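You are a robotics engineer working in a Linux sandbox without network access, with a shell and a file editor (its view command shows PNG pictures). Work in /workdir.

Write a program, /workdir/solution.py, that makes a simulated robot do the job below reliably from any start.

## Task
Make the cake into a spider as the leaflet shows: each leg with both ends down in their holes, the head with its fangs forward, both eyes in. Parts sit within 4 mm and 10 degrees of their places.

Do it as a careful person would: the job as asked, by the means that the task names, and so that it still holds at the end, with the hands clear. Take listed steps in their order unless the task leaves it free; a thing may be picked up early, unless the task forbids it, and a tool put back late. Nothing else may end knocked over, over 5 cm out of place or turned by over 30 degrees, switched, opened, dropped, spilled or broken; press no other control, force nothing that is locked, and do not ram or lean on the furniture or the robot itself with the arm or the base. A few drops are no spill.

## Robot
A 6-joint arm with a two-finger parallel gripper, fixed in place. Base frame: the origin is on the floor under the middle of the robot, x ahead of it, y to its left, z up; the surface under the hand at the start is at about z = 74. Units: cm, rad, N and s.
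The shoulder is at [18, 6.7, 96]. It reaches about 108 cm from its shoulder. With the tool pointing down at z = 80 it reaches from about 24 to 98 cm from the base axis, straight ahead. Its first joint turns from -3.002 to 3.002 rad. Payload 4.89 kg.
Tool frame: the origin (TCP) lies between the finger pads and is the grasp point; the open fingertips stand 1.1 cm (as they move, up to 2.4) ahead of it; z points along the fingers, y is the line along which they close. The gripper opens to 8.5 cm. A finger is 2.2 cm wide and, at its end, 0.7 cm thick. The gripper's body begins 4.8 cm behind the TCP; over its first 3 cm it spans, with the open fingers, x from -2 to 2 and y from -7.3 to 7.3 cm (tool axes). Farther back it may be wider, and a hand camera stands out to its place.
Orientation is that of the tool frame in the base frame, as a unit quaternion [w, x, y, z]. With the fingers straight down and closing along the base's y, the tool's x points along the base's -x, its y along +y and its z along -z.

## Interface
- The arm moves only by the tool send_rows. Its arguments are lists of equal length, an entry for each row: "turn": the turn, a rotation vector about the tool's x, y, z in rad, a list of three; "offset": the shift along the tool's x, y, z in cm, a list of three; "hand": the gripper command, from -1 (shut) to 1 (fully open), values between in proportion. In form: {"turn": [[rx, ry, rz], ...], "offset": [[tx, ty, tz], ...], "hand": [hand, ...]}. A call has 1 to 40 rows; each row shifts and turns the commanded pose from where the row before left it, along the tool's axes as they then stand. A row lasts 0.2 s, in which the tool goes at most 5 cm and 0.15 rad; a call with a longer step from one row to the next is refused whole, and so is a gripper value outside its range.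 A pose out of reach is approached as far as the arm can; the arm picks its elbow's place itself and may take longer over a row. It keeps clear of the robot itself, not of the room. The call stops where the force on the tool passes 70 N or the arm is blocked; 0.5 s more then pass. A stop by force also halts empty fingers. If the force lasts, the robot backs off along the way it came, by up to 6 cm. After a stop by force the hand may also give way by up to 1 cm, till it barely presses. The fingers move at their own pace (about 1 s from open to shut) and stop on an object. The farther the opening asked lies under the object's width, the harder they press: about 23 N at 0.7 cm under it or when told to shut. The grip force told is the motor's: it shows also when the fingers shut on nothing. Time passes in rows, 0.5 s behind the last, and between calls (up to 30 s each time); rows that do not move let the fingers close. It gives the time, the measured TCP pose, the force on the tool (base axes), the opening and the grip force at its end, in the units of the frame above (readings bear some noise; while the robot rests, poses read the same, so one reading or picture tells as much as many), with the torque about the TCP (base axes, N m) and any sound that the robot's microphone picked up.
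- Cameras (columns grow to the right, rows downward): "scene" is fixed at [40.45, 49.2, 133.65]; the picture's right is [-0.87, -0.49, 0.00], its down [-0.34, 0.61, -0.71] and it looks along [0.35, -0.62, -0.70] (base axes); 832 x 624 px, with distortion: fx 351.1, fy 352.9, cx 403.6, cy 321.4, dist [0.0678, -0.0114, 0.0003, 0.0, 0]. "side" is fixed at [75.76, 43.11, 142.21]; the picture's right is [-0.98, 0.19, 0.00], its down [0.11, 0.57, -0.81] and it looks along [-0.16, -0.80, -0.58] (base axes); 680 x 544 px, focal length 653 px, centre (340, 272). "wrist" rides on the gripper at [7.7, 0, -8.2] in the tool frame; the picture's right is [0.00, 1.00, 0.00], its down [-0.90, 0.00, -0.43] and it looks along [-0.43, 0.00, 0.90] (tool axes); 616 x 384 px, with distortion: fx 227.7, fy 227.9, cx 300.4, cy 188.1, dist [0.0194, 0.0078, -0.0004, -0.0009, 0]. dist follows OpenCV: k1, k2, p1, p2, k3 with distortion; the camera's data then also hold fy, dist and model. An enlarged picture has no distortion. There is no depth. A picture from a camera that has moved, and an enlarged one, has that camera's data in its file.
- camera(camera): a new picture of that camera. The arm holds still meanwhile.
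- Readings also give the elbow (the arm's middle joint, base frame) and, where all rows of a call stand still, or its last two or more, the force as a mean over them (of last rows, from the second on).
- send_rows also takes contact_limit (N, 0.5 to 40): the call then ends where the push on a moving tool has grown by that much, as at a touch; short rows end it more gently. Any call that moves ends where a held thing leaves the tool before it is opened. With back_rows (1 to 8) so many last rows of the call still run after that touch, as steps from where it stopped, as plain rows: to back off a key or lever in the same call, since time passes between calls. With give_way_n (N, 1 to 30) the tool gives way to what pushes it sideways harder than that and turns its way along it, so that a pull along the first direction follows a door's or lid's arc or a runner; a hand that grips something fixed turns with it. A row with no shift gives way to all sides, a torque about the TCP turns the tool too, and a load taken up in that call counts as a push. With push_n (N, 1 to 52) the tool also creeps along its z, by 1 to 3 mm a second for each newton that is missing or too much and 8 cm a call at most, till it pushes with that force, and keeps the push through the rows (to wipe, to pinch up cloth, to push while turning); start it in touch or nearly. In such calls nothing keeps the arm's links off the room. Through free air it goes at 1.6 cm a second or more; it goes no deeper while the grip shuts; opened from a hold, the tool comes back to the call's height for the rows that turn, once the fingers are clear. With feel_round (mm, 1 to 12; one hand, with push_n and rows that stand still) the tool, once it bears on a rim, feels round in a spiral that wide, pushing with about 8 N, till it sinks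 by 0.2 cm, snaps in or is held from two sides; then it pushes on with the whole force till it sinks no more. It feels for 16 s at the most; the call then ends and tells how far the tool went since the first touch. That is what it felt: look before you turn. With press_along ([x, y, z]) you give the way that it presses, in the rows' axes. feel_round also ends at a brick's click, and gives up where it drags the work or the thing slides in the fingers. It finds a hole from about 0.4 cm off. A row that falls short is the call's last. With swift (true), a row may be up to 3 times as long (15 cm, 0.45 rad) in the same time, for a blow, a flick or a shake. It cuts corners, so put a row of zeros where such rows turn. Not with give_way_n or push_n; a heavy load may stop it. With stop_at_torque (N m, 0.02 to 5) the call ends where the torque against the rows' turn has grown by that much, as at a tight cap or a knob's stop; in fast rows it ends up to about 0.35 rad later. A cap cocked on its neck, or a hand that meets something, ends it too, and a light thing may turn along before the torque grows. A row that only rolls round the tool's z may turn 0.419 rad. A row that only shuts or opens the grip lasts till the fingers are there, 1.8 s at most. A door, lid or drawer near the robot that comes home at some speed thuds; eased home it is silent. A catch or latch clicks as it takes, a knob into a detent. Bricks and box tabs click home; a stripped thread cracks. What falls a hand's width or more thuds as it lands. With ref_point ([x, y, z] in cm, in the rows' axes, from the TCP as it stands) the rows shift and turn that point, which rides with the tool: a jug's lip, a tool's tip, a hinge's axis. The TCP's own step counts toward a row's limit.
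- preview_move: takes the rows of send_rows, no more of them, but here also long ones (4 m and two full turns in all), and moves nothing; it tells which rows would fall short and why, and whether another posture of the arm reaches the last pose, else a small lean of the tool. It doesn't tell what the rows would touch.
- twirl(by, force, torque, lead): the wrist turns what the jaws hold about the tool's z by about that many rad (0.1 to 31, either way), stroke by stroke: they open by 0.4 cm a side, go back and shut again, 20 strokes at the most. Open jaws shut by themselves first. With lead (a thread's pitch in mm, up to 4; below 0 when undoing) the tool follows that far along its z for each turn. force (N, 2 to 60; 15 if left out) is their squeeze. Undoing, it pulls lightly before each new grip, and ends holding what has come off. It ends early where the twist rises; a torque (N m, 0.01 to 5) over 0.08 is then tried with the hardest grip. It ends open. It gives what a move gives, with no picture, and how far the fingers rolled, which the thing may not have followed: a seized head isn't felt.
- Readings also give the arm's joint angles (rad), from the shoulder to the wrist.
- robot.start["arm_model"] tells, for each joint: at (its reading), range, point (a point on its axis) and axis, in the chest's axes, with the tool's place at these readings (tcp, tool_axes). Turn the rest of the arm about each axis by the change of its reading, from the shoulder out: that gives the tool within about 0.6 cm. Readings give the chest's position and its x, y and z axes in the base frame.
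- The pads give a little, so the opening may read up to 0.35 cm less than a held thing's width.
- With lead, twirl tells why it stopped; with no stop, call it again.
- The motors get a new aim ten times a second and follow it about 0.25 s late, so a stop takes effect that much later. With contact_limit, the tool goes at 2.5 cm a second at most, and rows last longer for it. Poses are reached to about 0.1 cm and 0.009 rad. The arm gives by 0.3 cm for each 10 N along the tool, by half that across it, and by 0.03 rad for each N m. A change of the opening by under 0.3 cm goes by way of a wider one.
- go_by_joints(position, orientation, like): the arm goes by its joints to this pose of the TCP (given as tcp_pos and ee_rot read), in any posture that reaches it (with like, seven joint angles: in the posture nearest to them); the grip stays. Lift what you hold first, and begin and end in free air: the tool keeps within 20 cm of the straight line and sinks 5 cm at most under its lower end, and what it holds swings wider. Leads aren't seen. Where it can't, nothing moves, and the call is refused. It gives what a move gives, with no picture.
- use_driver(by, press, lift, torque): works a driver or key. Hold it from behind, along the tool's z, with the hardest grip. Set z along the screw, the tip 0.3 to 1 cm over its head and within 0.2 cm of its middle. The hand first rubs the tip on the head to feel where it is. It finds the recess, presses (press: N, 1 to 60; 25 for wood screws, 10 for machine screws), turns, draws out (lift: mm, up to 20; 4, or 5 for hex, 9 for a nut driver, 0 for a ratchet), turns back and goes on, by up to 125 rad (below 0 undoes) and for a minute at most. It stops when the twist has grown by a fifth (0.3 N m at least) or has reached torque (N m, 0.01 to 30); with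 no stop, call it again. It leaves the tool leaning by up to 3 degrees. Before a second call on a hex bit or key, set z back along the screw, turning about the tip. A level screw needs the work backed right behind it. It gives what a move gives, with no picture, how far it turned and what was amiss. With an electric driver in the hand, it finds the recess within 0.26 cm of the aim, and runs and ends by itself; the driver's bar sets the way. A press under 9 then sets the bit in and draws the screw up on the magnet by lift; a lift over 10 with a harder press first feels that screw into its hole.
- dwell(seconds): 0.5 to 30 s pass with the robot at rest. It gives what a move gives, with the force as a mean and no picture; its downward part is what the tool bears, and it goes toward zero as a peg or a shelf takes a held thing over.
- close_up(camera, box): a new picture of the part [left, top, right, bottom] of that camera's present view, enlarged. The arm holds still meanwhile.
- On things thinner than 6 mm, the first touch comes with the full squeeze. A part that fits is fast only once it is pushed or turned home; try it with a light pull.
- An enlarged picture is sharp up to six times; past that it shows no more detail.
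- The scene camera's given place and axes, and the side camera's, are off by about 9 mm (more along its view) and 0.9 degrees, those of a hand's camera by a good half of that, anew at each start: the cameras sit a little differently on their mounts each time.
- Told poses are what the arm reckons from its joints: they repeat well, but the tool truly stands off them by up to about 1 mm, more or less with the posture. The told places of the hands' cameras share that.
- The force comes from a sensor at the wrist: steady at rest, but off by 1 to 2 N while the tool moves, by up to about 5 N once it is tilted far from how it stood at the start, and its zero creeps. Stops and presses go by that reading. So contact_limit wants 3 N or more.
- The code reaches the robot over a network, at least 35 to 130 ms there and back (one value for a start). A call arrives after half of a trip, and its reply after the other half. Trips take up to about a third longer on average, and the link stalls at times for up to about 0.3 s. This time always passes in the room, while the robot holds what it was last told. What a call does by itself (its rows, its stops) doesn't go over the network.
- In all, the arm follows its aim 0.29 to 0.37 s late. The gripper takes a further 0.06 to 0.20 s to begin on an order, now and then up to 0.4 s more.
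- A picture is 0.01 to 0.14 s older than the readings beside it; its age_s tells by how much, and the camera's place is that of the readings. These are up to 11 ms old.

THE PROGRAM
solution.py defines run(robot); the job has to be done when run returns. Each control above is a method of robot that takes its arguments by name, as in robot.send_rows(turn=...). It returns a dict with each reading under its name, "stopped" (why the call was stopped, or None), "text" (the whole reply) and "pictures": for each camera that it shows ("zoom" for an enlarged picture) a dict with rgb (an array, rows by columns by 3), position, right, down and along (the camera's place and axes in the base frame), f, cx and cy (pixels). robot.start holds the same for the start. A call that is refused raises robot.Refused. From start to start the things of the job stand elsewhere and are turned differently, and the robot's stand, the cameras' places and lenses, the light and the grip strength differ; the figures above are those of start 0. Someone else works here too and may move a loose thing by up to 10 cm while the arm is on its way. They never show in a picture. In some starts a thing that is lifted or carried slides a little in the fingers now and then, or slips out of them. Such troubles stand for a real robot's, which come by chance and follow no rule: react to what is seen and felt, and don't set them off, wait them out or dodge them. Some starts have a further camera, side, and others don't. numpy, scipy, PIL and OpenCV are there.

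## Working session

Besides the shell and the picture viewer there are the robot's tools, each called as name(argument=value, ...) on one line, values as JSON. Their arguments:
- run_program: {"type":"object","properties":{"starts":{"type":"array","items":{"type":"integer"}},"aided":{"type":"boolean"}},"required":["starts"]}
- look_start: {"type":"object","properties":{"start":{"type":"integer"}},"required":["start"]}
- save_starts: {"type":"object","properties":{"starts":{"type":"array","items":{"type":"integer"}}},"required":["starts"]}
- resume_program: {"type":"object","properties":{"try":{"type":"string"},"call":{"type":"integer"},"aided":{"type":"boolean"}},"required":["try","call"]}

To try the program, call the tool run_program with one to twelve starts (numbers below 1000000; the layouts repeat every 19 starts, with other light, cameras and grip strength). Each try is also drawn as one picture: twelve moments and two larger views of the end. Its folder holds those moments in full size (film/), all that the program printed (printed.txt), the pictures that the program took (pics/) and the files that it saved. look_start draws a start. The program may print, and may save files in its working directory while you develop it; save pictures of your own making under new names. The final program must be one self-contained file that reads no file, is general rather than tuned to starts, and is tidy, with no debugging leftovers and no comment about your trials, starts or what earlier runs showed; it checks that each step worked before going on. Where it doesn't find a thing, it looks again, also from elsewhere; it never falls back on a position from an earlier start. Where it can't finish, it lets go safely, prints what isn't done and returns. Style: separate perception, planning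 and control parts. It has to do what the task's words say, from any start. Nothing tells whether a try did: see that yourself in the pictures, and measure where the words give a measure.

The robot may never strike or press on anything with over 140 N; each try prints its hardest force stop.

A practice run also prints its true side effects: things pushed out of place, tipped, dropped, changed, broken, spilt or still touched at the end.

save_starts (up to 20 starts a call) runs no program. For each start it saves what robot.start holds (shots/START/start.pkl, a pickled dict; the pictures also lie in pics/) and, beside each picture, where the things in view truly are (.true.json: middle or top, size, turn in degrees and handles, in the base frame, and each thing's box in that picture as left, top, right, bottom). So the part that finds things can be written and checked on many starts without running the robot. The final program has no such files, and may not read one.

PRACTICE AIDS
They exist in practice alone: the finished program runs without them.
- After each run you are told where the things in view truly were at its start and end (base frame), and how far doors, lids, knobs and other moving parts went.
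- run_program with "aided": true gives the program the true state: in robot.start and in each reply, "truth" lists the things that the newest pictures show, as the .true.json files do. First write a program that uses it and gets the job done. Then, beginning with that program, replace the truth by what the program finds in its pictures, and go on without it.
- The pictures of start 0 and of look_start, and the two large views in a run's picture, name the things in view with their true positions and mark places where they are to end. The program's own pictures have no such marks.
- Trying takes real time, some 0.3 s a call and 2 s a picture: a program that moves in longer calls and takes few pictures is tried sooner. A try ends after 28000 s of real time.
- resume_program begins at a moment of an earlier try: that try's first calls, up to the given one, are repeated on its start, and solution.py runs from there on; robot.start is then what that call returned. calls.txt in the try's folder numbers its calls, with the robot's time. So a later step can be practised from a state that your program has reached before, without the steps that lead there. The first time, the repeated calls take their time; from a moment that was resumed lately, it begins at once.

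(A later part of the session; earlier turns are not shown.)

```bash
cd /workdir; ls; wc -l src/*.py; cat build.sh; cat src/65_lookout.py src/70_job.py
```

```text
__pycache__
build.sh
dev
pics
runs
shots
solution.py
src
start0
tmp
  155 src/00_geometry.py
  233 src/10_shapes.py
  203 src/20_view.py
  204 src/30_find.py
  148 src/35_scene.py
   88 src/40_kinematics.py
  185 src/45_plan.py
  123 src/60_control.py
  151 src/65_lookout.py
  275 src/70_job.py
 1765 total
#!/bin/sh
cd /workdir; cat src/*.py "$@" > solution.py; python -m py_compile solution.py && wc -l solution.py


# =============================================================================
# Control: looking about
# =============================================================================

class Lookout:
    """Takes the hand camera to where it can see, and keeps the scene up to date."""
    # Heading from the board's forward, slant, distance and lean of the views of the board.
    BOARD_VIEWS = ((1.57, 0.35, 24, 0), (2.36, 0.17, 23, 0), (0.52, 0.79, 27, 0.44),
                   (-1.57, 0.35, 24, 0), (-0.79, 0.79, 27, 0.44))
    # Forward and left of the cake: where the camera looks down from to see the whole table.
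    STATIONS = ((6, -40), (20, -30), (6, -22), (21, -10), (6, 0), (22, 10), (22, 28), (22, 46),
                (6, 46), (-8, 46), (-6, 24), (6, 22))

    def __init__(self, robot, arm):
        self.robot, self.arm = robot, arm
        self.camera = HandCamera(robot, arm)
        self.scene = None
        self.surveys = 0
        self.false_leads = []

    def go_to_see(self, target, heading, slant, distance, lean=0.0):
        tool = viewpoint(self.camera.place, target, heading, slant, distance, lean)
        if self.scene is not None:
            tool = clear_of_leaflet(self.scene, tool)
        tool = self.arm.kinematics.within_reach(raised(tool, self.arm.load))
        if tool is not None:
            self.arm.travel(tool)

    def find_board(self, rough):
        """The board, looked for from above round this pose and from the sides of it."""
        for shift in (0, 15, -15, 30, -30):
            middle = rough @ (shift * Y)
            self.go_to_see(middle, rough.heading, 0.17, 33)
            view = self.camera.look(middle - 4 * Z, 26)
            board = Thing(BOARD, spot_board(view, middle)[0])
            if fit(board, [view], [2, 2, 1.5, 0.02, 0.02, 0.1], (1.5, 0.8, 0.5, 0.3, 0.2)) > 0.45:
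                board.pose = Pose.upright(np.append(board.pose.p[:2], rough.p[2]), board.pose.heading)
                return board, view
        raise Trouble("the cake is not to be seen")

    def see_board(self, board, stances):
        views = []
        for heading, slant, distance, lean in stances:
            self.go_to_see(board.pose.p, board.pose.heading + heading, slant, distance, lean)
            views.append(self.camera.look(board.pose.p - 4 * Z, 12))
        return views

    def calibrate(self, rough):
        """Finds the board near this pose, and by it how the hand camera truly sits."""
        self.camera.mount.error = Pose()
        board, view = self.find_board(rough)
        views = [view, *self.see_board(board, self.BOARD_VIEWS)]
        if fit(board, views, [1, 1, 0.1, 0.001, 0.001, 0.1], (1.5, 1, 0.5, 0.3, 0.2, 0.15),
               mount_spread=[0.5, 0.5, 1, 0.01, 0.01, 0.01]) < 0.7:
            raise Trouble("the cake is not clearly seen")
        return board

    def begin(self):
        """Goes by each camera's first picture in turn, the clearest first, till the board is found."""
        fixed = [View(picture, Mount()) for name, picture in self.robot.start["pictures"].items() if name != "wrist"]
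        ahead = self.arm.tool.p + 20 * X
        guesses = sorted((spot_board(view, ahead) for view in (self.camera.first, *fixed)), key=lambda pair: -pair[1])
        for rough, _ in guesses:
            try:
                self.scene = Scene(self.calibrate(rough))
                return self.scene
            except Trouble as trouble:
                print(f"Looking for the cake: {trouble}")
        raise Trouble("the cake is not found")

    def refind_board(self):
        """Finds the board anew, with all that is on it."""
        board, view = self.find_board(self.scene.board.pose)
        self.scene.move_board(board.pose)
        views = [view, *self.see_board(board, self.BOARD_VIEWS[::3])]
        fit(board, views, level(0.5, 0.03), (0.6, 0.3, 0.2, 0.15), self.scene.solids(self.scene.board))
        self.scene.move_board(board.pose)

    def survey(self):
        """Looks over the whole table for the loose parts, each time from other places."""
        station, views, targets = self.scene.station, [], []
        aside = 5 * bearing(2.4 * self.surveys) * (self.surveys > 0)
        self.surveys += 1
        for forward, left in self.STATIONS:
            spot = station @ (np.array([forward, left, BOARD.height]) + aside)
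            self.go_to_see(spot, station.heading, 0.0, 31)
            view = self.camera.look(spot - station.R @ (12, 0, 4), 21)
            ray = view.ray(view.size / 2)
            views.append(view)
            targets.append(view.pose.p + ray * (TABLE_HEIGHT + 4 - view.pose.p[2]) / ray[2])
        self.scene.take_stock(views, targets, self.false_leads)

    def bare_spot(self, part):
        """A spot of the table with nothing round it, where the part can be put down."""
        spoilt = []
        for spot in self.scene.free_spots(part):
            if len(spoilt) < 6 and all(norm(spot - other) > 5 for other in spoilt):
                self.go_to_see(spot, self.scene.station.heading, 0.38, 27)
                if is_bare(self.camera.look(spot, 7), spot, 5):
                    return spot
                spoilt.append(spot)
        raise Trouble("there is no free spot on the table")

    def inspect(self, part):
        """Measures a loose part from three sides."""
        shape, centre, views = part.shape, part.pose.p, []
        radius = 11 if isinstance(shape, LegShape) else 7
        for heading in (0, 1.9, -1.9):
            self.go_to_see(centre, self.scene.station.heading + heading, 0.38, 27)
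            views.append(self.camera.look(centre, radius))
        near = [point for point, _ in sightings(shape, views, [centre] * 3)
                if norm(point - centre) < radius and self.scene.may_hold_part(point)]
        blockers = self.scene.solids(part, self.scene.stand)
        seen = Thing(shape, part.pose)
        found = [(seen, fit(seen, views, [0.5] * 3 + [0.3] * 3, (0.6, 0.4, 0.3, 0.2, 0.15), blockers))]
        found += [recognise(shape, point, views, blockers) for point in near[:3] or [centre]]
        seen, quality = max(found[::-1], key=lambda pair: pair[1] - 0.03 * norm(pair[0].pose.p - centre))
        if quality < 0.65:
            self.false_leads.append(centre)
            raise Trouble(f"no {shape.name} where it was seen")
        part.pose = seen.pose
        self.scene.set_straight(part)

    def confirm(self, part):
        """A last look at a part from the hand's way in."""
        seen = Thing(part.shape, part.pose)
        view = self.camera.look(*frame_round(part))
        blockers = self.scene.solids(part, self.scene.stand)
        fixed = Z if self.scene.stands(part) else part.pose.p - view.pose.p
        if fit(seen, [view], [0.3, 0.3, 0.03, 0.01, 0.01, 0.03], (0.5, 0.3, 0.2, 0.12), blockers,
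               axes=axes_round(fixed)) < 0.45:
            raise Trouble(f"the {part.shape.name} is no longer where it was")
        part.pose = seen.pose

    def review(self):
        """Checks all fitted parts from three sides; those that sit badly count as open again."""
        scene = self.scene
        views = self.see_board(scene.board, ((1.3, 0.5, 24, 0), (0, 0.6, 24, 0), (-1.3, 0.5, 24, 0)))
        board = Thing(BOARD, scene.board.pose)
        if fit(board, views, level(0.3, 0.02), (0.5, 0.3, 0.2, 0.15), scene.solids(scene.board)) < 0.5:
            self.refind_board()
            raise Trouble("the cake has been moved")
        scene.move_board(board.pose)
        for seat in scene.seats:
            part = scene.fitted.get(seat.label)
            if part is not None:
                quality = fit(part, views, [0.3] * 3 + [0.1] * 3, (0.5, 0.3, 0.2, 0.15), scene.solids(part))
                if quality < 0.5 or not scene.sits(seat, part):
                    scene.unfit(seat)


# =============================================================================
# Control: taking a part and setting it in
# =============================================================================

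class Fitter:
    """Handles one part at a time."""
    LOOK_HEIGHT = 3.5   # over its place, where a part and its holes are measured
    TOUCH = 4.0         # the push at which a move near things ends

    def __init__(self, arm, lookout):
        self.arm, self.lookout, self.scene = arm, lookout, lookout.scene
        self.part = None
        self.hold = None
        self.origin = None      # the part's pose before it was taken

    def pinch(self, part, hold):
        """Closes the fingers lightly. They land a little differently each time, and a dent narrows a part."""
        for less in (0, 0, 0.03, 0.06, 0.09, 0.12, 0.15, 0.18):
            self.arm.set_opening(hold.grip - less)
            if self.arm.mean_squeeze() > 0.25:
                return
            self.arm.set_opening(hold.width + 0.55)
            self.arm.set_opening(hold.width + 0.7)
            self.lookout.confirm(part)
        raise Trouble(f"the fingers do not get hold of the {part.shape.name}")

    def pick(self, part, hold):
        arm = self.arm
        arm.set_opening(hold.width + 2 * GAP)
        arm.travel(backed_off(part.pose @ hold.tool, STAND_OFF))
        self.lookout.confirm(part)
        goal = part.pose @ hold.tool
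        if arm.creep(backed_off(goal, 2.0), 0.5, self.TOUCH) > 0.4 or arm.creep(goal, 0.3, self.TOUCH) > 0.3:
            raise Trouble(f"something is in the way to the {part.shape.name}")
        self.pinch(part, hold)
        self.scene.loose.remove(part)
        self.part, self.hold, self.origin = part, hold, part.pose
        held = arm.tool.inverse() @ part.pose
        self.note_hold(held.shifted((hold.tool.inverse().p - held.p)[1] * Y))
        across = held.R[1]
        part.squash = np.eye(3) - (1 - hold.grip / hold.width) * np.outer(across, across)
        self.carry(arm.move, arm.tool.shifted(2.5 * Z), stride=0.6)
        self.watch_part(closely=not isinstance(part.shape, LegShape))

    def note_hold(self, held):
        """Takes note of the part's pose in the tool frame."""
        self.hold = self.hold._replace(tool=held.inverse())
        self.arm.load = held @ self.part.shape.tips

    def tool_for(self, place, height):
        return place.shifted(height * Z) @ self.hold.tool

    def tool_to_look(self, place):
        """Over the place; a hand that leans under its camera stands back, or the fingers would hide the holes."""
        tool = self.tool_for(place, self.LOOK_HEIGHT)
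        return backed_off(tool, 9 * max(tool.R[2, 0], 0))

    def carry(self, move, *goal, **options):
        """Makes the move; where the robot feels the part go, looks whether it is still there."""
        for _ in range(4):
            try:
                return move(*goal, **options)
            except Slip:
                self.watch_part()
        raise Trouble(f"the {self.part.shape.name} keeps slipping")

    def watch_part(self, place=None, closely=False):
        """Measures how the part sits in the fingers; gives the view, which shows its place too."""
        part, arm = self.part, self.arm
        part.pose = arm.tool @ self.hold.tool.inverse()
        view = self.lookout.camera.look(*frame_round(part, place))
        quality = fit_in_hand(part, view, arm.tool, self.scene.solids(), closely)
        if quality < 0.75 and not arm.feels_part():
            raise Trouble(f"the {part.shape.name} is not in the fingers")
        if quality < 0.3 and place is not None and isinstance(part.shape, LegShape):
            raise Trouble(f"it is not clear how the {part.shape.name} hangs in the fingers")
        self.note_hold(arm.tool.inverse() @ part.pose)
        return view

    def watch_place(self, view, seat, carrier):
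        """Measures where the holes are, as seen from here; False if they are not where they were."""
        blockers = self.scene.solids(self.scene.carrier(seat)) + self.part.solids
        heading = 0.004 if carrier.shape is BOARD else 0.03
        return fit(carrier, [view], level(0.15, heading), (0.3, 0.2, 0.15, 0.1), blockers) > 0.45

    def plan_landing(self, place):
        """The part's pose in this place, turned as suits the hand, and how far over it to let go."""
        landing = Planner(self.arm.kinematics, self.scene, self.part).landing(self.hold, place)
        if landing is None:
            raise Trouble(f"the {self.part.shape.name} cannot be set in as it is held")
        return place @ landing.spin, landing.drop

    def hover(self, seat):
        """Brings the part high over its holes; gives the thing that they are in, as seen from there."""
        for _ in range(3):
            carrier = Thing(self.scene.carrier(seat).shape, self.scene.carrier(seat).pose)
            place, _ = self.plan_landing(carrier.pose @ seat.pose)
            self.carry(self.arm.travel, raised(self.tool_to_look(place), self.arm.load))
            if self.watch_place(self.watch_part(place), seat, carrier):
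                return carrier
            self.carry(self.lookout.refind_board)
        raise Trouble(f"the place of the {seat.label} is not seen")

    def line_up(self, seat, carrier):
        """Measures part and holes from close by; False if either was not as expected."""
        place, _ = self.plan_landing(carrier.pose @ seat.pose)
        tool, before = self.tool_to_look(place), self.arm.load
        if isinstance(seat.shape, LegShape):    # a step to the rear sets the foot off against the plain board
            tool = tool.shifted(1.1 * np.sign(seat.pose.p[1]) * place.R[:, 1])
        self.carry(self.arm.move, tool, stride=2.0)
        if not self.watch_place(self.watch_part(place, closely=True), seat, carrier):
            carrier.pose = self.hover(seat).pose
            return False
        return norm(self.arm.load - before).max() < 0.5

    def lower(self, seat, carrier, stir):
        """Lowers the part's pegs into their holes; True if they went in."""
        arm, shape = self.arm, self.part.shape
        place, drop = self.plan_landing(carrier.pose @ seat.pose)
        self.carry(arm.move, self.tool_for(place, shape.peg + 1.2), stride=1.0)
        arm.creep(self.tool_for(place, shape.peg + 0.2), 0.3, self.TOUCH)
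        arm.creep(self.tool_for(place, drop - 0.1), 0.08 if stir else 0.2, self.TOUCH, stir)
        leg = isinstance(shape, LegShape)
        view = self.watch_part(place, closely=not leg)      # a foot in its hole cannot be measured
        if leg and not self.watch_place(view, seat, Thing(BOARD, carrier.pose)):
            return False
        off = place.step_to(self.part.pose)
        return norm(off[:2]) < 0.3 and off[2] < drop + 0.4 and misfit(shape, self.part.pose, place)[1] < 0.12

    def set_in(self, seat):
        """Puts the held part into its holes."""
        carrier, attempt = self.hover(seat), 0
        for _ in range(9):
            if self.line_up(seat, carrier):
                if self.lower(seat, carrier, stir=0.1 * min(attempt + (seat.shape is HEAD), 2)):
                    return
                attempt += 1
                self.carry(self.arm.move, self.arm.tool.shifted(2.5 * Z), stride=0.6)
        raise Trouble(f"the {seat.label} does not go in")

    def let_go(self):
        """Opens the fingers and draws the hand back."""
        arm = self.arm
        if self.part is not None:
            arm.set_opening(self.hold.width + 2 * GAP)
            self.part.squash = np.eye(3)
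        self.part, arm.load = None, arm.load[:0]
        arm.move(backed_off(arm.tool, 2.0), backed_off(arm.tool, STAND_OFF), stride=2.0)

    def put_down(self, rest):
        """Lowers the held part to this pose, or till it rests on something."""
        self.carry(self.arm.travel, self.tool_for(rest, self.LOOK_HEIGHT))
        self.watch_part(closely=True)
        self.carry(self.arm.move, self.tool_for(rest, 2.5), stride=1.0)
        self.arm.creep(self.tool_for(rest, 0.0), 0.1, self.TOUCH, stir=0.1 * isinstance(self.part.shape, LegShape))

    def give_up(self):
        """Frees the hand; a part that is still in it goes back to where it was taken."""
        try:
            if self.part is not None and self.arm.feels_part():
                self.put_down(self.origin)
        finally:
            self.let_go()

    def shift(self, part, hold, rest):
        """Puts a part down elsewhere on the table, turned another way."""
        self.pick(part, hold)
        self.put_down(rest)
        self.let_go()
        part.pose = rest
        self.scene.loose.append(part)

    def transfer(self, part, seat, hold):
        self.pick(part, hold)
        self.set_in(seat)
        self.let_go()
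        part.pose = self.scene.place(seat)
        self.scene.note_fitted(seat, part)


# =============================================================================
# The job
# =============================================================================

class Job:
    TRIES = 5       # for each part

    def __init__(self, robot):
        self.arm = Arm(robot)
        self.lookout = Lookout(robot, self.arm)
        self.scene = self.lookout.begin()
        self.fitter = Fitter(self.arm, self.lookout)
        self.failures = {seat.label: 0 for seat in self.scene.seats}

    def next_seat(self):
        """The first open seat of the leaflet that is still worth a try."""
        for seat in self.scene.open_seats():
            if self.failures[seat.label] < self.TRIES and seat.carrier in ("board", *self.scene.fitted):
                return seat
        return None

    def planner(self, part):
        return Planner(self.arm.kinematics, self.scene, part)

    def fit_directly(self, part, seat):
        """Takes the part to the seat in one hold, if it is not there already; False if no hold serves."""
        scene = self.scene
        if not (isinstance(part.shape, LegShape) and scene.stands(part)):
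            self.lookout.inspect(part)
        for other in scene.open_seats(part.shape):
            if scene.sits(other, part):
                scene.note_fitted(other, part)
                return True
        hold = self.planner(part).direct(part.pose, scene.place(seat))
        if hold is not None:
            self.fitter.transfer(part, seat, hold)
        return hold is not None

    def fill(self, seat):
        """Fits a part to the seat, by way of the table if none can be taken there as it lies."""
        place = self.scene.place(seat)
        parts = [part for part in self.scene.loose if part.shape is seat.shape]
        parts.sort(key=lambda part: (part.pose.tilt < 0.8, norm(part.pose.p - place.p)))
        if any(self.fit_directly(part, seat) for part in parts):
            return
        for part in parts:
            for _ in range(4):
                detour = self.planner(part).detour(self.lookout.bare_spot(part), place)
                if detour is None:
                    break
                self.fitter.shift(part, *detour)
                if self.fit_directly(part, seat):
                    return
        raise Trouble(f"no {seat.shape.name} to take")

    def check(self):
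        count = len(self.scene.fitted)
        self.lookout.review()
        if len(self.scene.fitted) < count:
            raise Trouble("a part does not sit in its place")

    def recover(self):
        try:
            self.fitter.give_up()
        except Trouble as trouble:
            print(f"While freeing the hand: {trouble}")

    def work(self):
        stock_known = False
        while (seat := self.next_seat()) is not None:
            try:
                if not stock_known:
                    self.lookout.survey()
                self.fill(seat)
                stock_known = True
                if not self.scene.open_seats(seat.shape):
                    self.check()
            except Trouble as trouble:
                print(f"{seat.label}: {trouble}")
                self.failures[seat.label] += 1
                stock_known = False
                self.recover()


def run(robot):
    try:
        job = Job(robot)
    except Trouble as trouble:
        print(f"Nothing is done: {trouble}")
        return
    job.work()
    undone = [seat.label for seat in job.scene.open_seats()]
    print("Not done: " + ", ".join(undone) if undone else "The spider is complete.")
```

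```bash
cd /workdir; cat src/00_geometry.py src/10_shapes.py src/20_view.py
```

```text
"""Makes the cake into the spider of the leaflet: eight legs, a head, two eyes.

Lengths are in cm, angles in rad, forces in N. The parts of this file are
geometry, the shapes of the things, perception, planning, control and the job.
"""
from collections import namedtuple
from functools import lru_cache
from itertools import chain, combinations, product

import cv2
import numpy as np
from scipy.ndimage import gaussian_filter1d
from scipy.spatial.transform import Rotation

# =============================================================================
# Geometry
# =============================================================================

X, Y, Z = np.eye(3)


def norm(v):
    return np.linalg.norm(v, axis=-1)


def unit(v):
    return v / np.maximum(norm(v), 1e-9)[..., None]


def turn(rotation_vector):
    return cv2.Rodrigues(np.array(rotation_vector, float))[0]


def turn_vector(matrix):
    return cv2.Rodrigues(np.array(matrix, float))[0].ravel()


def bearing(angle):
    """Level unit vector(s) with this heading."""
    return np.stack([np.cos(angle), np.sin(angle), np.zeros_like(angle)], axis=-1)


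def axes_round(z, x=(0.31, 0.93, 0.17)):
    """Rotation matrix with this z axis and its x axis as near as can be to x."""
    z = unit(np.asarray(z, float))
    y = unit(np.cross(z, x))
    return np.column_stack([np.cross(y, z), y, z])


def angle_between(a, b):
    return np.arccos(np.clip(np.dot(unit(a), unit(b)), -1, 1))


class Pose:
    """A position p and a rotation R. `a @ b` chains poses or maps points."""

    def __init__(self, p=(0, 0, 0), R=np.eye(3)):
        self.p = np.array(p, float)
        self.R = np.array(R, float)

    @staticmethod
    def upright(p, heading):
        return Pose(p, turn(heading * Z))

    def __matmul__(self, other):
        if isinstance(other, Pose):
            return Pose(self @ other.p, self.R @ other.R)
        return np.asarray(other, float) @ self.R.T + self.p

    def inverse(self):
        return Pose(-self.p @ self.R, self.R.T)

    def shifted(self, shift):
        return Pose(self.p + shift, self.R)

    def nudged(self, step):
        """The pose after a shift and a turn (six numbers) in its own axes."""
        return self @ Pose(step[:3], turn(step[3:]))

    def step_to(self, other):
        """The six numbers that nudge this pose onto the other."""
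        change = self.inverse() @ other
        return np.concatenate([change.p, turn_vector(change.R)])

    @property
    def heading(self):
        return np.arctan2(self.R[1, 0], self.R[0, 0])

    @property
    def tilt(self):
        return angle_between(self.R[:, 2], Z)


# A box of these half sizes, grown by `radius` sideways and by `fillet` all round.
Solid = namedtuple("Solid", "pose half radius fillet dark", defaults=(0.0, 0.0, False))


def box(low, high):
    low, high = np.array(low, float), np.array(high, float)
    return Solid(Pose((low + high) / 2), np.abs(high - low) / 2)


def cylinder(radius, bottom, top):
    return Solid(Pose((bottom + top) / 2 * Z), (top - bottom) / 2 * Z, radius)


def ball(centre, radius):
    return Solid(Pose(centre), np.zeros(3), 0.0, radius)


def rod(a, b, radius):
    return Solid(Pose((a + b) / 2, axes_round(b - a)), norm(b - a) / 2 * Z, 0.0, radius)


def chocolate(*solids):
    return [solid._replace(dark=True) for solid in solids]


def moved(pose, solids):
    return [solid._replace(pose=pose @ solid.pose) for solid in solids]


class Space:
    """Tells how far points are from a set of solids."""

    def __init__(self, solids):
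        solids = list(solids) or [ball(-1e4 * Z, 0.0)]
        self.axes = np.hstack([s.pose.R for s in solids])
        self.origins = np.hstack([s.pose.p @ s.pose.R for s in solids])
        self.half = np.array([s.half for s in solids])
        self.radius = np.array([s.radius for s in solids])
        self.fillet = np.array([s.fillet for s in solids])

    def distance(self, points):
        local = (points @ self.axes - self.origins).reshape(len(points), len(self.half), 3)
        out = np.abs(local) - self.half
        across = np.hypot(np.maximum(out[..., 0], 0), np.maximum(out[..., 1], 0))
        across += np.minimum(np.maximum(out[..., 0], out[..., 1]), 0) - self.radius
        apart = np.hypot(np.maximum(across, 0), np.maximum(out[..., 2], 0))
        return (apart + np.minimum(np.maximum(across, out[..., 2]), 0) - self.fillet).min(axis=1)

    def hides(self, points, eye, skip=0.1):
        """Which of the points lie behind a solid, seen from the eye; the first `skip` does not count."""
        ways, ranges = unit(eye - points), norm(eye - points)
        gone = np.full(len(points), skip)
        hidden = np.zeros(len(points), bool)
        for _ in range(20):
            going = np.flatnonzero(~hidden & (gone < np.minimum(ranges, 20)))
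            if not len(going):
                break
            free = self.distance(points[going] + gone[going, None] * ways[going])
            hidden[going] = free < 0
            gone[going] += np.maximum(free, 0.3)
        return hidden


# =============================================================================
# Shapes: what the things measure, and how they look to a camera at `eye`
# =============================================================================

TABLE_HEIGHT = 74.0

# A part's `grip` is the opening that holds it lightly: the parts are soft, and the
# gripper crushes them when it is asked to close much farther.

# Edge points with outward normals, the colour that falls off along the normals,
# and the widest search in which the edge is not mistaken for a neighbour.
Edge = namedtuple("Edge", "points normals colour reach", defaults=(np.inf,))

# A small spot of some colour, seen from the side that it faces (0: from all sides).
Mark = namedtuple("Mark", "point facing colour")


def spaced(count):
    return (np.arange(count) + 0.5) / count


def crease(points, tangents, outward, eye):
    normals = unit(np.cross(points - eye, tangents))
    return points, normals * np.sign(np.sum(normals * outward, axis=1))[:, None]


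def rim(centre, radius, count, eye):
    """A level circle."""
    outward = bearing(2 * np.pi * spaced(count))
    return crease(centre + radius * outward, np.cross(Z, outward), outward, eye)


def oblong(centre, half_x, half_y, corner, gap, eye):
    """The straight stretches of a level rectangle, a point every `gap`."""
    points, outward = [], []
    for out, near, far in ((X, half_x, half_y), (-X, half_x, half_y),
                           (Y, half_y, half_x), (-Y, half_y, half_x)):
        steps = (2 * spaced(int(2 * (far - corner) / gap) + 1) - 1) * (far - corner)
        points += [centre + near * out + step * np.cross(Z, out) for step in steps]
        outward += [out] * len(steps)
    return crease(np.array(points), np.cross(Z, outward), np.array(outward), eye)


def far_side(points, normals, eye):
    """Those points of a solid's top edge that stand out against the background."""
    keep = np.sum((normals * (eye - points))[:, :2], axis=1) < 0
    return points[keep], normals[keep]


def rod_sides(a, b, radius, count, eye):
    along = unit(b - a)
    toward = eye - a - along * np.dot(eye - a, along)
    sine = min(radius / norm(toward), 1.0)
    side = np.sqrt(1 - sine ** 2) * np.cross(along, unit(toward))
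    normals = np.repeat([sine * unit(toward) + side, sine * unit(toward) - side], count, axis=0)
    return a + np.tile(spaced(count), 2)[:, None] * (b - a) + radius * normals, normals


def rod_end(centre, radius, count, eye):
    """The lower end of an upright rod, on the side toward the camera."""
    way = eye - centre
    outward = bearing(np.arctan2(way[1], way[0]) + np.linspace(-0.7, 0.7, count))
    return crease(centre + radius * outward, np.cross(Z, outward), outward - Z, eye)


def ball_outline(centre, radius, count, eye):
    sine = radius / norm(eye - centre)
    normals = np.sqrt(1 - sine ** 2) * bearing(2 * np.pi * spaced(count)) + sine * Z
    normals = normals @ axes_round(eye - centre).T
    return centre + radius * normals, normals


def lathe_outline(profile, count, eye):
    """The outline of a convex body turned about z from (radius, height) pairs."""
    body = np.vstack([r * bearing(2 * np.pi * spaced(72)) + z * Z for r, z in profile])
    axes = axes_round(-eye)
    seen = (body - eye) @ axes
    flat = seen / seen[:, 2:]
    hull = cv2.convexHull(np.float32(100 * flat[:, :2]), returnPoints=False).ravel()
    corners = body[np.append(hull, hull[0])]
    lengths = np.append(0, np.cumsum(norm(np.diff(flat[np.append(hull, hull[0])], axis=0))))
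    at = spaced(count) * lengths[-1]
    points = np.column_stack([np.interp(at, lengths, column) for column in corners.T])
    tangents = np.diff(corners, axis=0)[np.searchsorted(lengths, at) - 1]
    return crease(points, tangents, points - unit(eye) * (points @ unit(eye))[:, None], eye)


class BoardShape:
    """The cake on its board. Origin: the middle of the cake's top; x points forward."""
    name = "cake board"
    height = 6.2
    slab_middle = np.array([-1.2, 0.0, -4.5])
    slab_half = (10.92, 14.93)
    slot = np.array([4.0, 0.0, 0.0])
    hip_radius = 5.3
    leg_headings = {"short leg": np.radians([114, 86, -114, -86]),
                    "long leg": np.radians([142, 58, -142, -58])}
    solids = [*chocolate(cylinder(6.5, -4.4, 0.0), ball((-2.2, 0, -0.5), 3.1)),
              Solid(Pose((-1.2, 0, -5.4)), np.array([8.0, 12.0, 0.8]), 3.0)]

    def edges(self, eye):
        slab = oblong(self.slab_middle, *self.slab_half, 3.0, 1.0, eye)
        edges = [Edge(*far_side(*slab, eye), "orange"),
                 Edge(*far_side(*rim(-0.12 * Z, 6.54, 80, eye), eye), "dark"),
                 Edge(*oblong(self.slot - 0.09 * Z, 0.46, 0.74, 0.15, 0.2, eye), "dark", 0.3)]
        for leg in (SHORT_LEG, LONG_LEG):
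            for out in bearing(self.leg_headings[leg.name]):
                hip, foot = self.hip_radius * out, (self.hip_radius + leg.span) * out
                edges += [Edge(*rim(hip - 0.09 * Z, 0.51, 10, eye), "dark", 0.3),
                          Edge(*rim(foot - 4.6 * Z, 0.49, 10, eye), "dull", 0.5)]
        return edges


class LegShape:
    """An arch from hip to foot. Origin: the knee ball; x points to the foot's side."""
    radius, grip = 0.83, 1.58
    thickness = 0.415
    peg = 1.1

    def __init__(self, name, colour, span, knee_out, knee_up):
        self.name, self.colour, self.span = name, colour, span
        self.standing = BoardShape.height + knee_up
        self.hip = np.array([-knee_out, 0.0, -knee_up])
        self.elbow = self.hip + 1.37 * Z
        self.ankle = self.hip + span * X - 0.7 * Z
        self.foot = self.hip + span * X - 5.4 * Z
        self.tips = np.array([self.hip - self.peg * Z, self.foot])
        self.bones = [(self.tips[0] + 0.4 * Z, self.elbow), (self.elbow, 0 * Z),
                      (0 * Z, self.ankle), (self.ankle, self.foot + 0.4 * Z)]
        collar = moved(Pose(self.hip), [cylinder(0.78, 0.0, 0.4)])
        self.solids = [ball(0 * Z, self.radius), *chocolate(*(rod(a, b, self.thickness) for a, b in self.bones), *collar)]
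        self.marks = [Mark(a + share * (b - a), 0 * Z, "dark") for a, b in self.bones
                      for share in spaced(int(norm(b - a))) if norm(a + share * (b - a)) > 1.2]

    def edges(self, eye):
        def sides(a, b, skip_a, skip_b, count):
            way = unit(b - a)
            return Edge(*rod_sides(a + skip_a * way, b - skip_b * way, self.thickness, count, eye), "chocolate")
        return [Edge(*ball_outline(0 * Z, self.radius, 28, eye), self.colour),
                sides(self.elbow, 0 * Z, 0.3, 1.0, 10),
                sides(0 * Z, self.ankle, 1.0, 0.2, 14),
                sides(self.ankle, self.foot, 0.2, 0.3, 10),
                Edge(*rod_end(self.foot + 0.15 * Z, 0.4, 22, eye), "toe")]


class HeadShape:
    """A disc on a flat peg. Origin: the middle of the disc; x points to the fangs."""
    name, colour, radius, grip = "head", "dark", 2.47, 4.66
    bottom, peg, standing = -1.2, 1.5, 2.7
    profile = [(1.75, -1.2), (2.465, -0.73), (2.465, 0.95), (2.42, 1.1)]
    sockets = np.array([[0.2, 1.15, 1.1], [0.2, -1.15, 1.1]])
    fangs = 2.52 * bearing(np.array([0.25, -0.25])) + 0.1 * Z
    tips = np.array([[0.0, 0.0, -2.7]])
    solids = [*chocolate(cylinder(2.46, -0.73, 1.05), cylinder(1.7, -1.2, 0)), box((-0.4, -0.65, -2.7), (0.4, 0.65, 0))]
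    marks = [*(Mark(socket, Z, "dark") for socket in sockets),
             *(Mark(fang, unit(fang), "white") for fang in fangs), Mark(-2.2 * Z, -Z, "white")]

    def edges(self, eye):
        edges = [Edge(*lathe_outline(self.profile, 60, eye), "chocolate")]
        for socket in self.sockets:
            if unit(eye - socket)[2] > 0.45:
                edges.append(Edge(*rim(socket - 0.04 * Z, 0.355, 14, eye), "black", 0.3))
        for fang in self.fangs:
            if unit(eye - fang) @ unit(fang) > 0.1:
                outward = np.repeat([np.cross(Z, unit(fang)), np.cross(unit(fang), Z)], 4, axis=0)
                slopes = Z + 0.28 * outward
                points = fang + 0.235 * outward + np.tile([-0.4, -0.2, 0.0, 0.2], 2)[:, None] * slopes
                edges.append(Edge(*crease(points, slopes, outward, eye), "white", 0.3))
        return edges


class EyeShape:
    """A bead on a thin peg. Origin: the middle of the bead; z points to the pupil."""
    name, colour, radius, grip = "eye", "white", 0.95, 1.795
    bottom, peg, standing, length = -0.75, 1.2, 2.0, 3.05
    profile = [(0.61, -0.75), (0.95, -0.42), (0.95, 0.44), (0.85, 0.64), (0.55, 0.92)]
    tips = np.array([[0.0, 0.0, -1.95]])
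    solids = [Solid(Pose(0.08 * Z), 0.32 * Z, 0.42, 0.5), cylinder(0.29, -1.92, 0)]
    marks = [Mark(1.03 * Z, Z, "dark"), Mark(-1.35 * Z, -0.3 * Z, "white")]

    def edges(self, eye):
        points, normals = lathe_outline(self.profile, 36, eye)
        aside = np.abs(points @ unit(np.cross(Z, eye)))
        free = (aside > np.where(points[:, 2] < 0, 0.35, 0.55)) | (unit(eye)[2] > 0.88)    # of peg and pupil
        pupil, outward = rim(0.95 * Z, 0.505, 24, eye)
        on_white = unit(pupil) @ unit(eye) > 0.45
        return [Edge(points[free], normals[free], "white"),
                Edge(*rod_sides(-1.7 * Z, -0.9 * Z, 0.3, 5, eye), "white", 0.5),
                Edge(*rod_end(-1.95 * Z, 0.17, 4, eye), "white", 0.5),
                Edge(pupil[on_white], outward[on_white], "black", 0.5)]


class StandShape:
    """The wooden topper stand. Origin: the middle of its top."""
    name, height, half = "topper stand", 2.3, (3.0, 7.5)
    solids = [Solid(Pose(-1.15 * Z), np.array([2.0, 6.5, 1.15]), 1.0)]

    def edges(self, eye):
        return [Edge(*far_side(*oblong(0 * Z, *self.half, 1.0, 0.4, eye), eye), "wood")]


class BlockShape:
    """One leg's stretch of a drying block. Origin: its hip hole; x points to the foot hole."""
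    name = "drying block"
    solids = [box((-1.6, -2.4, -6.2), (1.6, 2.4, 0.0)), box((1.6, -2.4, -6.2), (9.0, 2.4, -4.4)),
              box((9.0, -2.4, -6.2), (9.6, 2.4, -5.3))]


BOARD, HEAD, EYE, STAND, BLOCK = BoardShape(), HeadShape(), EyeShape(), StandShape(), BlockShape()
SHORT_LEG = LegShape("short leg", "purple", 5.7, 3.17, 3.52)
LONG_LEG = LegShape("long leg", "green", 7.3, 4.05, 4.62)


def fingertip(opening):
    """How far the fingertips stand ahead of the TCP."""
    return np.sqrt(5.75 ** 2 - (opening / 2 - 0.55) ** 2) - 3.3


def finger_boxes(opening):
    """The fingers and their linkage, in the tool frame."""
    tip, half = fingertip(opening), opening / 2
    span = max(half + 3.2, 6.4)
    boxes = [box((-2, -span, -9.5), (2, span, tip - 6))]
    for near, far, thick, wide in ((0, 0.6, 0.9, 1.1), (0.6, 3.6, 1.45, 1.1), (3.6, 6, 3.2, 1.95)):
        boxes += [box((-wide, side * half, tip - far), (wide, side * (half + thick), tip - near))
                  for side in (1, -1)]
    return boxes


HAND_BOXES = [box((-3.8, -3.8, -20), (3.8, 3.8, -6.5)), box((3.8, -1.4, -11.5), (10, 1.4, -7.4)),
              box((-6, -1.5, -13), (-3.8, 1.5, -7.5))]


# =============================================================================
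# Perception: pictures, and fitting shapes to them
# =============================================================================

# For each colour of an edge: the weights of red, green and blue, and the least contrast that counts.
COLOURS = {"dark": ((-1, 0, 0), 4), "chocolate": ((-1, 0, 0), 9), "toe": ((-0.7, -0.7, -0.7), 35),
           "black": ((-0.7, -0.7, -0.7), 10), "white": ((-0.6, 0, 1.2), 6), "orange": ((1, 0, -1), 4),
           "dull": ((-1, 0, 1), 4), "green": ((-0.5, 1, -0.5), 4), "purple": ((0.2, -1, 0.8), 4), "wood": ((0, 1, 0), 4)}


class Thing:
    """A shape at a pose. `squash` is how the fingers deform it, in its own axes."""

    def __init__(self, shape, pose, squash=np.eye(3)):
        self.shape, self.pose, self.squash = shape, pose, squash

    @property
    def solids(self):
        return moved(self.pose, self.shape.solids)


class Mount:
    """How a camera truly sits, against where it is said to be."""

    def __init__(self):
        self.error = Pose()


class View:
    """A picture without distortion, with its camera's pose and the fingers masked."""

    def __init__(self, picture, mount, tool=None, opening=None):
        self.rgb, self.mount = picture["rgb"], mount
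        self.size = np.array(self.rgb.shape[1::-1])
        self.focal = np.array([picture["f"], picture.get("fy", picture["f"])])
        self.centre = np.array([picture["cx"], picture["cy"]]) - 0.5
        axes = np.column_stack([picture[key] for key in ("right", "down", "along")])
        self.told = Pose(picture["position"], turn(turn_vector(axes)))
        self.layers = {}
        self.clear = np.ones(self.rgb.shape[:2], np.uint8)
        if "dist" in picture:
            lens = np.array([[self.focal[0], 0, self.centre[0]], [0, self.focal[1], self.centre[1]], Z])
            self.rgb = cv2.undistort(self.rgb, lens, np.array(picture["dist"]))
            self.clear = cv2.undistort(255 * self.clear, lens, np.array(picture["dist"])) // 255
        if tool is not None:
            for part in moved(tool, finger_boxes(opening)):
                corners = self.project(part.pose @ (np.array(list(product((-1, 1), repeat=3))) * part.half))
                cv2.fillConvexPoly(self.clear, cv2.convexHull(np.int32(corners)), 0)

    @property
    def pose(self):
        return self.told @ self.mount.error

    def project(self, points):
        seen = self.pose.inverse() @ points
        return seen[..., :2] / np.maximum(seen[..., 2:], 0.1) * self.focal + self.centre

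    def ray(self, pixel):
        return unit(self.pose.R @ np.append((pixel - self.centre) / self.focal, 1))

    def scale(self, point):
        """Pixels per cm at this point."""
        return self.focal[0] / max((self.pose.inverse() @ point)[2], 0.1)

    def tolerance(self, point):
        """How far off an edge at this point may be and still be the one looked for."""
        return 0.05 + 0.6 / self.scale(point)

    def layer(self, colour):
        if colour not in self.layers:
            self.layers[colour] = cv2.GaussianBlur(self.rgb @ np.float32(COLOURS[colour][0]), (0, 0), 0.8)
        return self.layers[colour]

    def shows(self, points):
        return look_up(self.clear, self.project(points)) > 0


def look_up(image, pixels):
    """The image's values at these pixel positions, 0 outside it."""
    grid = np.float32(pixels).reshape(-1, pixels.shape[-2] if pixels.ndim > 2 else 1, 2)
    return cv2.remap(image, grid, None, cv2.INTER_LINEAR).reshape(pixels.shape[:-1] + image.shape[2:])


def edge_offsets(view, edge, reach):
    """How far along its normal each point has the picture's edge; nan where it has none."""
    start = view.project(edge.points)
    stride = (view.project(edge.points + 0.01 * edge.normals) - start) / 0.01
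    step = max(0.6 / norm(stride).mean(), reach / 14)
    count = max(int(reach / step), 3)
    shifts = np.arange(-count - 3, count + 4) * step
    pixels = np.clip(start[:, None] + shifts[:, None] * stride[:, None], 0, view.size - 1)
    falls = -4 * gaussian_filter1d(look_up(view.layer(edge.colour), pixels), 1.3, axis=1, order=1)
    falls[look_up(view.clear, pixels) == 0] = 0
    before, here, after = falls[:, 2:-4], falls[:, 3:-3], falls[:, 4:-2]
    nearness = np.exp(-np.linspace(-1, 1, 2 * count + 1) ** 2)
    strength = np.where((here >= before) & (here > after) & (here > COLOURS[edge.colour][1]), here * nearness, 0)
    best = np.arange(len(start)), strength.argmax(axis=1)
    bend = np.minimum(before[best] - 2 * here[best] + after[best], -1e-6)
    offsets = shifts[best[1] + 3] + 0.5 * step * (before[best] - after[best]) / bend
    return np.where(strength[best] > 0, offsets, np.nan)


def measure_edges(thing, view, reach, blockers):
    """Points, normals and offsets of those edges of the thing that the view should show."""
    unsquash = np.linalg.inv(thing.squash)
    eye = unsquash @ (thing.pose.inverse() @ view.pose.p)
    edges = [edge for edge in thing.shape.edges(eye) if reach <= edge.reach]
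    points, normals = np.vstack([e.points for e in edges]), np.vstack([e.normals for e in edges])
    colours = np.concatenate([[e.colour] * len(e.points) for e in edges])
    shown = ~Space(thing.shape.solids).hides(points + 0.1 * normals, eye, 0.5)
    points, normals = thing.pose @ (points @ thing.squash), unit(normals @ unsquash) @ thing.pose.R.T
    beside = points + 0.1 * normals
    shown &= view.shows(points)
    shown[shown] = ~Space(blockers).hides(beside[shown], view.pose.p)
    dim = shown & np.isin(colours, ("chocolate", "toe"))    # these are lost against other chocolate
    backdrop = Space(solid for solid in blockers if solid.dark)
    shown[dim] = ~backdrop.hides(beside[dim], 2 * beside[dim] - view.pose.p)
    offsets = np.full(len(points), np.nan)
    for colour in set(colours[shown]):
        group = shown & (colours == colour)
        offsets[group] = edge_offsets(view, Edge(points[group], normals[group], colour), reach)
    return points[shown], normals[shown], offsets[shown]


def leverage(pose, points, normals):
    """How far each of the six nudges of a pose moves the points along their normals."""
    return np.hstack([normals @ pose.R, np.cross(points - pose.p, normals) @ pose.R])


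def fit(thing, views, spread, reaches, blockers=(), mount_spread=None, axes=None):
    """Moves the thing till its edges lie on those of the pictures.

    `spread` says how far its pose may be off along and about its own axes, or these
    `axes`; `reaches` how far each round searches. With `mount_spread`, the camera's mount
    is corrected too. Gives the share of the edge points that were found where they belong.
    """
    mount, guess = views[0].mount, thing.pose
    stiffness = np.diag(np.concatenate([spread, [1e-6] * 6 if mount_spread is None else mount_spread]) ** -2.0)
    if axes is not None:
        change = np.kron(np.eye(4), axes.T @ guess.R)
        stiffness = change.T @ stiffness @ change
    for reach in reaches:
        rows, offsets = [], []
        for view in views:
            points, normals, found = measure_edges(thing, view, reach, blockers)
            rows.append(np.hstack([leverage(thing.pose, points, normals), -leverage(view.pose, points, normals)]))
            offsets.append(found)
        rows, offsets = np.vstack(rows), np.concatenate(offsets)
        expected, found = len(offsets), ~np.isnan(offsets)
        rows, offsets = rows[found], offsets[found]
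        astray = np.concatenate([guess.step_to(thing.pose), np.zeros(6)])
        step = np.zeros(12)
        for width in reach * np.array([0.6, 0.4, 0.3, 0.2, 0.2, 0.2]):
            weights = 1 / (1 + ((rows @ step - offsets) / width) ** 2) / max(reach / 3, 0.08) ** 2
            step = np.linalg.solve((rows.T * weights) @ rows + stiffness,
                                   (rows.T * weights) @ offsets - stiffness @ astray)
        thing.pose = thing.pose.nudged(step[:6])
        mount.error = mount.error.nudged(step[6:])
    tolerance = np.mean([view.tolerance(thing.pose.p) for view in views])
    return np.sum(np.abs(rows @ step - offsets) < tolerance) / max(expected, 20)


def level(shift, heading):
    """The spread of a thing that stands upright at a known height."""
    return np.array([shift, shift, 0.02, 0.001, 0.001, heading])


def from_above(view, image, middle, half, cell):
    """The image as it falls on a level square round `middle`; rows run along y."""
    steps = np.arange(-half, half + cell / 2, cell)
    grid = middle + steps[None, :, None] * X + steps[:, None, None] * Y
    return look_up(image * view.clear, view.project(grid)), grid


def match_oblong(chart, grid, half_x, half_y, margin):
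    """Pose and score of the rectangle that best has high values inside and low ones round it."""
    cell = grid[0, 1, 0] - grid[0, 0, 0]
    steps = cell * np.arange(-(count := int((np.hypot(half_x, half_y) + margin) / cell)), count + 1)
    plane = steps[None, :, None] * X + steps[:, None, None] * Y
    best = (None, -np.inf)
    for heading in np.pi * spaced(45):
        out = (np.abs(plane @ turn(heading * Z))[..., :2] - (half_x, half_y)).max(axis=-1)
        inside, around = out < 0, (out >= 0) & (out < margin)
        stencil = np.float32(inside / inside.sum() - around / around.sum())
        scores = cv2.filter2D(chart, -1, stencil, borderType=cv2.BORDER_CONSTANT)
        if scores.max() > best[1]:
            best = (Pose.upright(grid[np.unravel_index(scores.argmax(), scores.shape)], heading), scores.max())
    return best


def spot_board(view, middle):
    """The board's rough pose, facing the robot, and how well the orange slab matches."""
    red, _, blue = np.float32(view.rgb).transpose(2, 0, 1)
    orange = np.clip(((red - blue) / (red + blue + 30) - 0.45) / 0.12, -1, 1)
    orange[red < 70] = 0
    slab_height = TABLE_HEIGHT + BOARD.height + BOARD.slab_middle[2]
    chart, grid = from_above(view, orange, np.append(middle[:2], slab_height), 60, 0.6)
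    slab, score = match_oblong(chart, grid, *BOARD.slab_half, 2.5)
    if slab.R[:, 0] @ slab.p > 0:
        slab = slab @ Pose.upright(0 * Z, np.pi)
    return slab @ Pose(-BOARD.slab_middle), score
```

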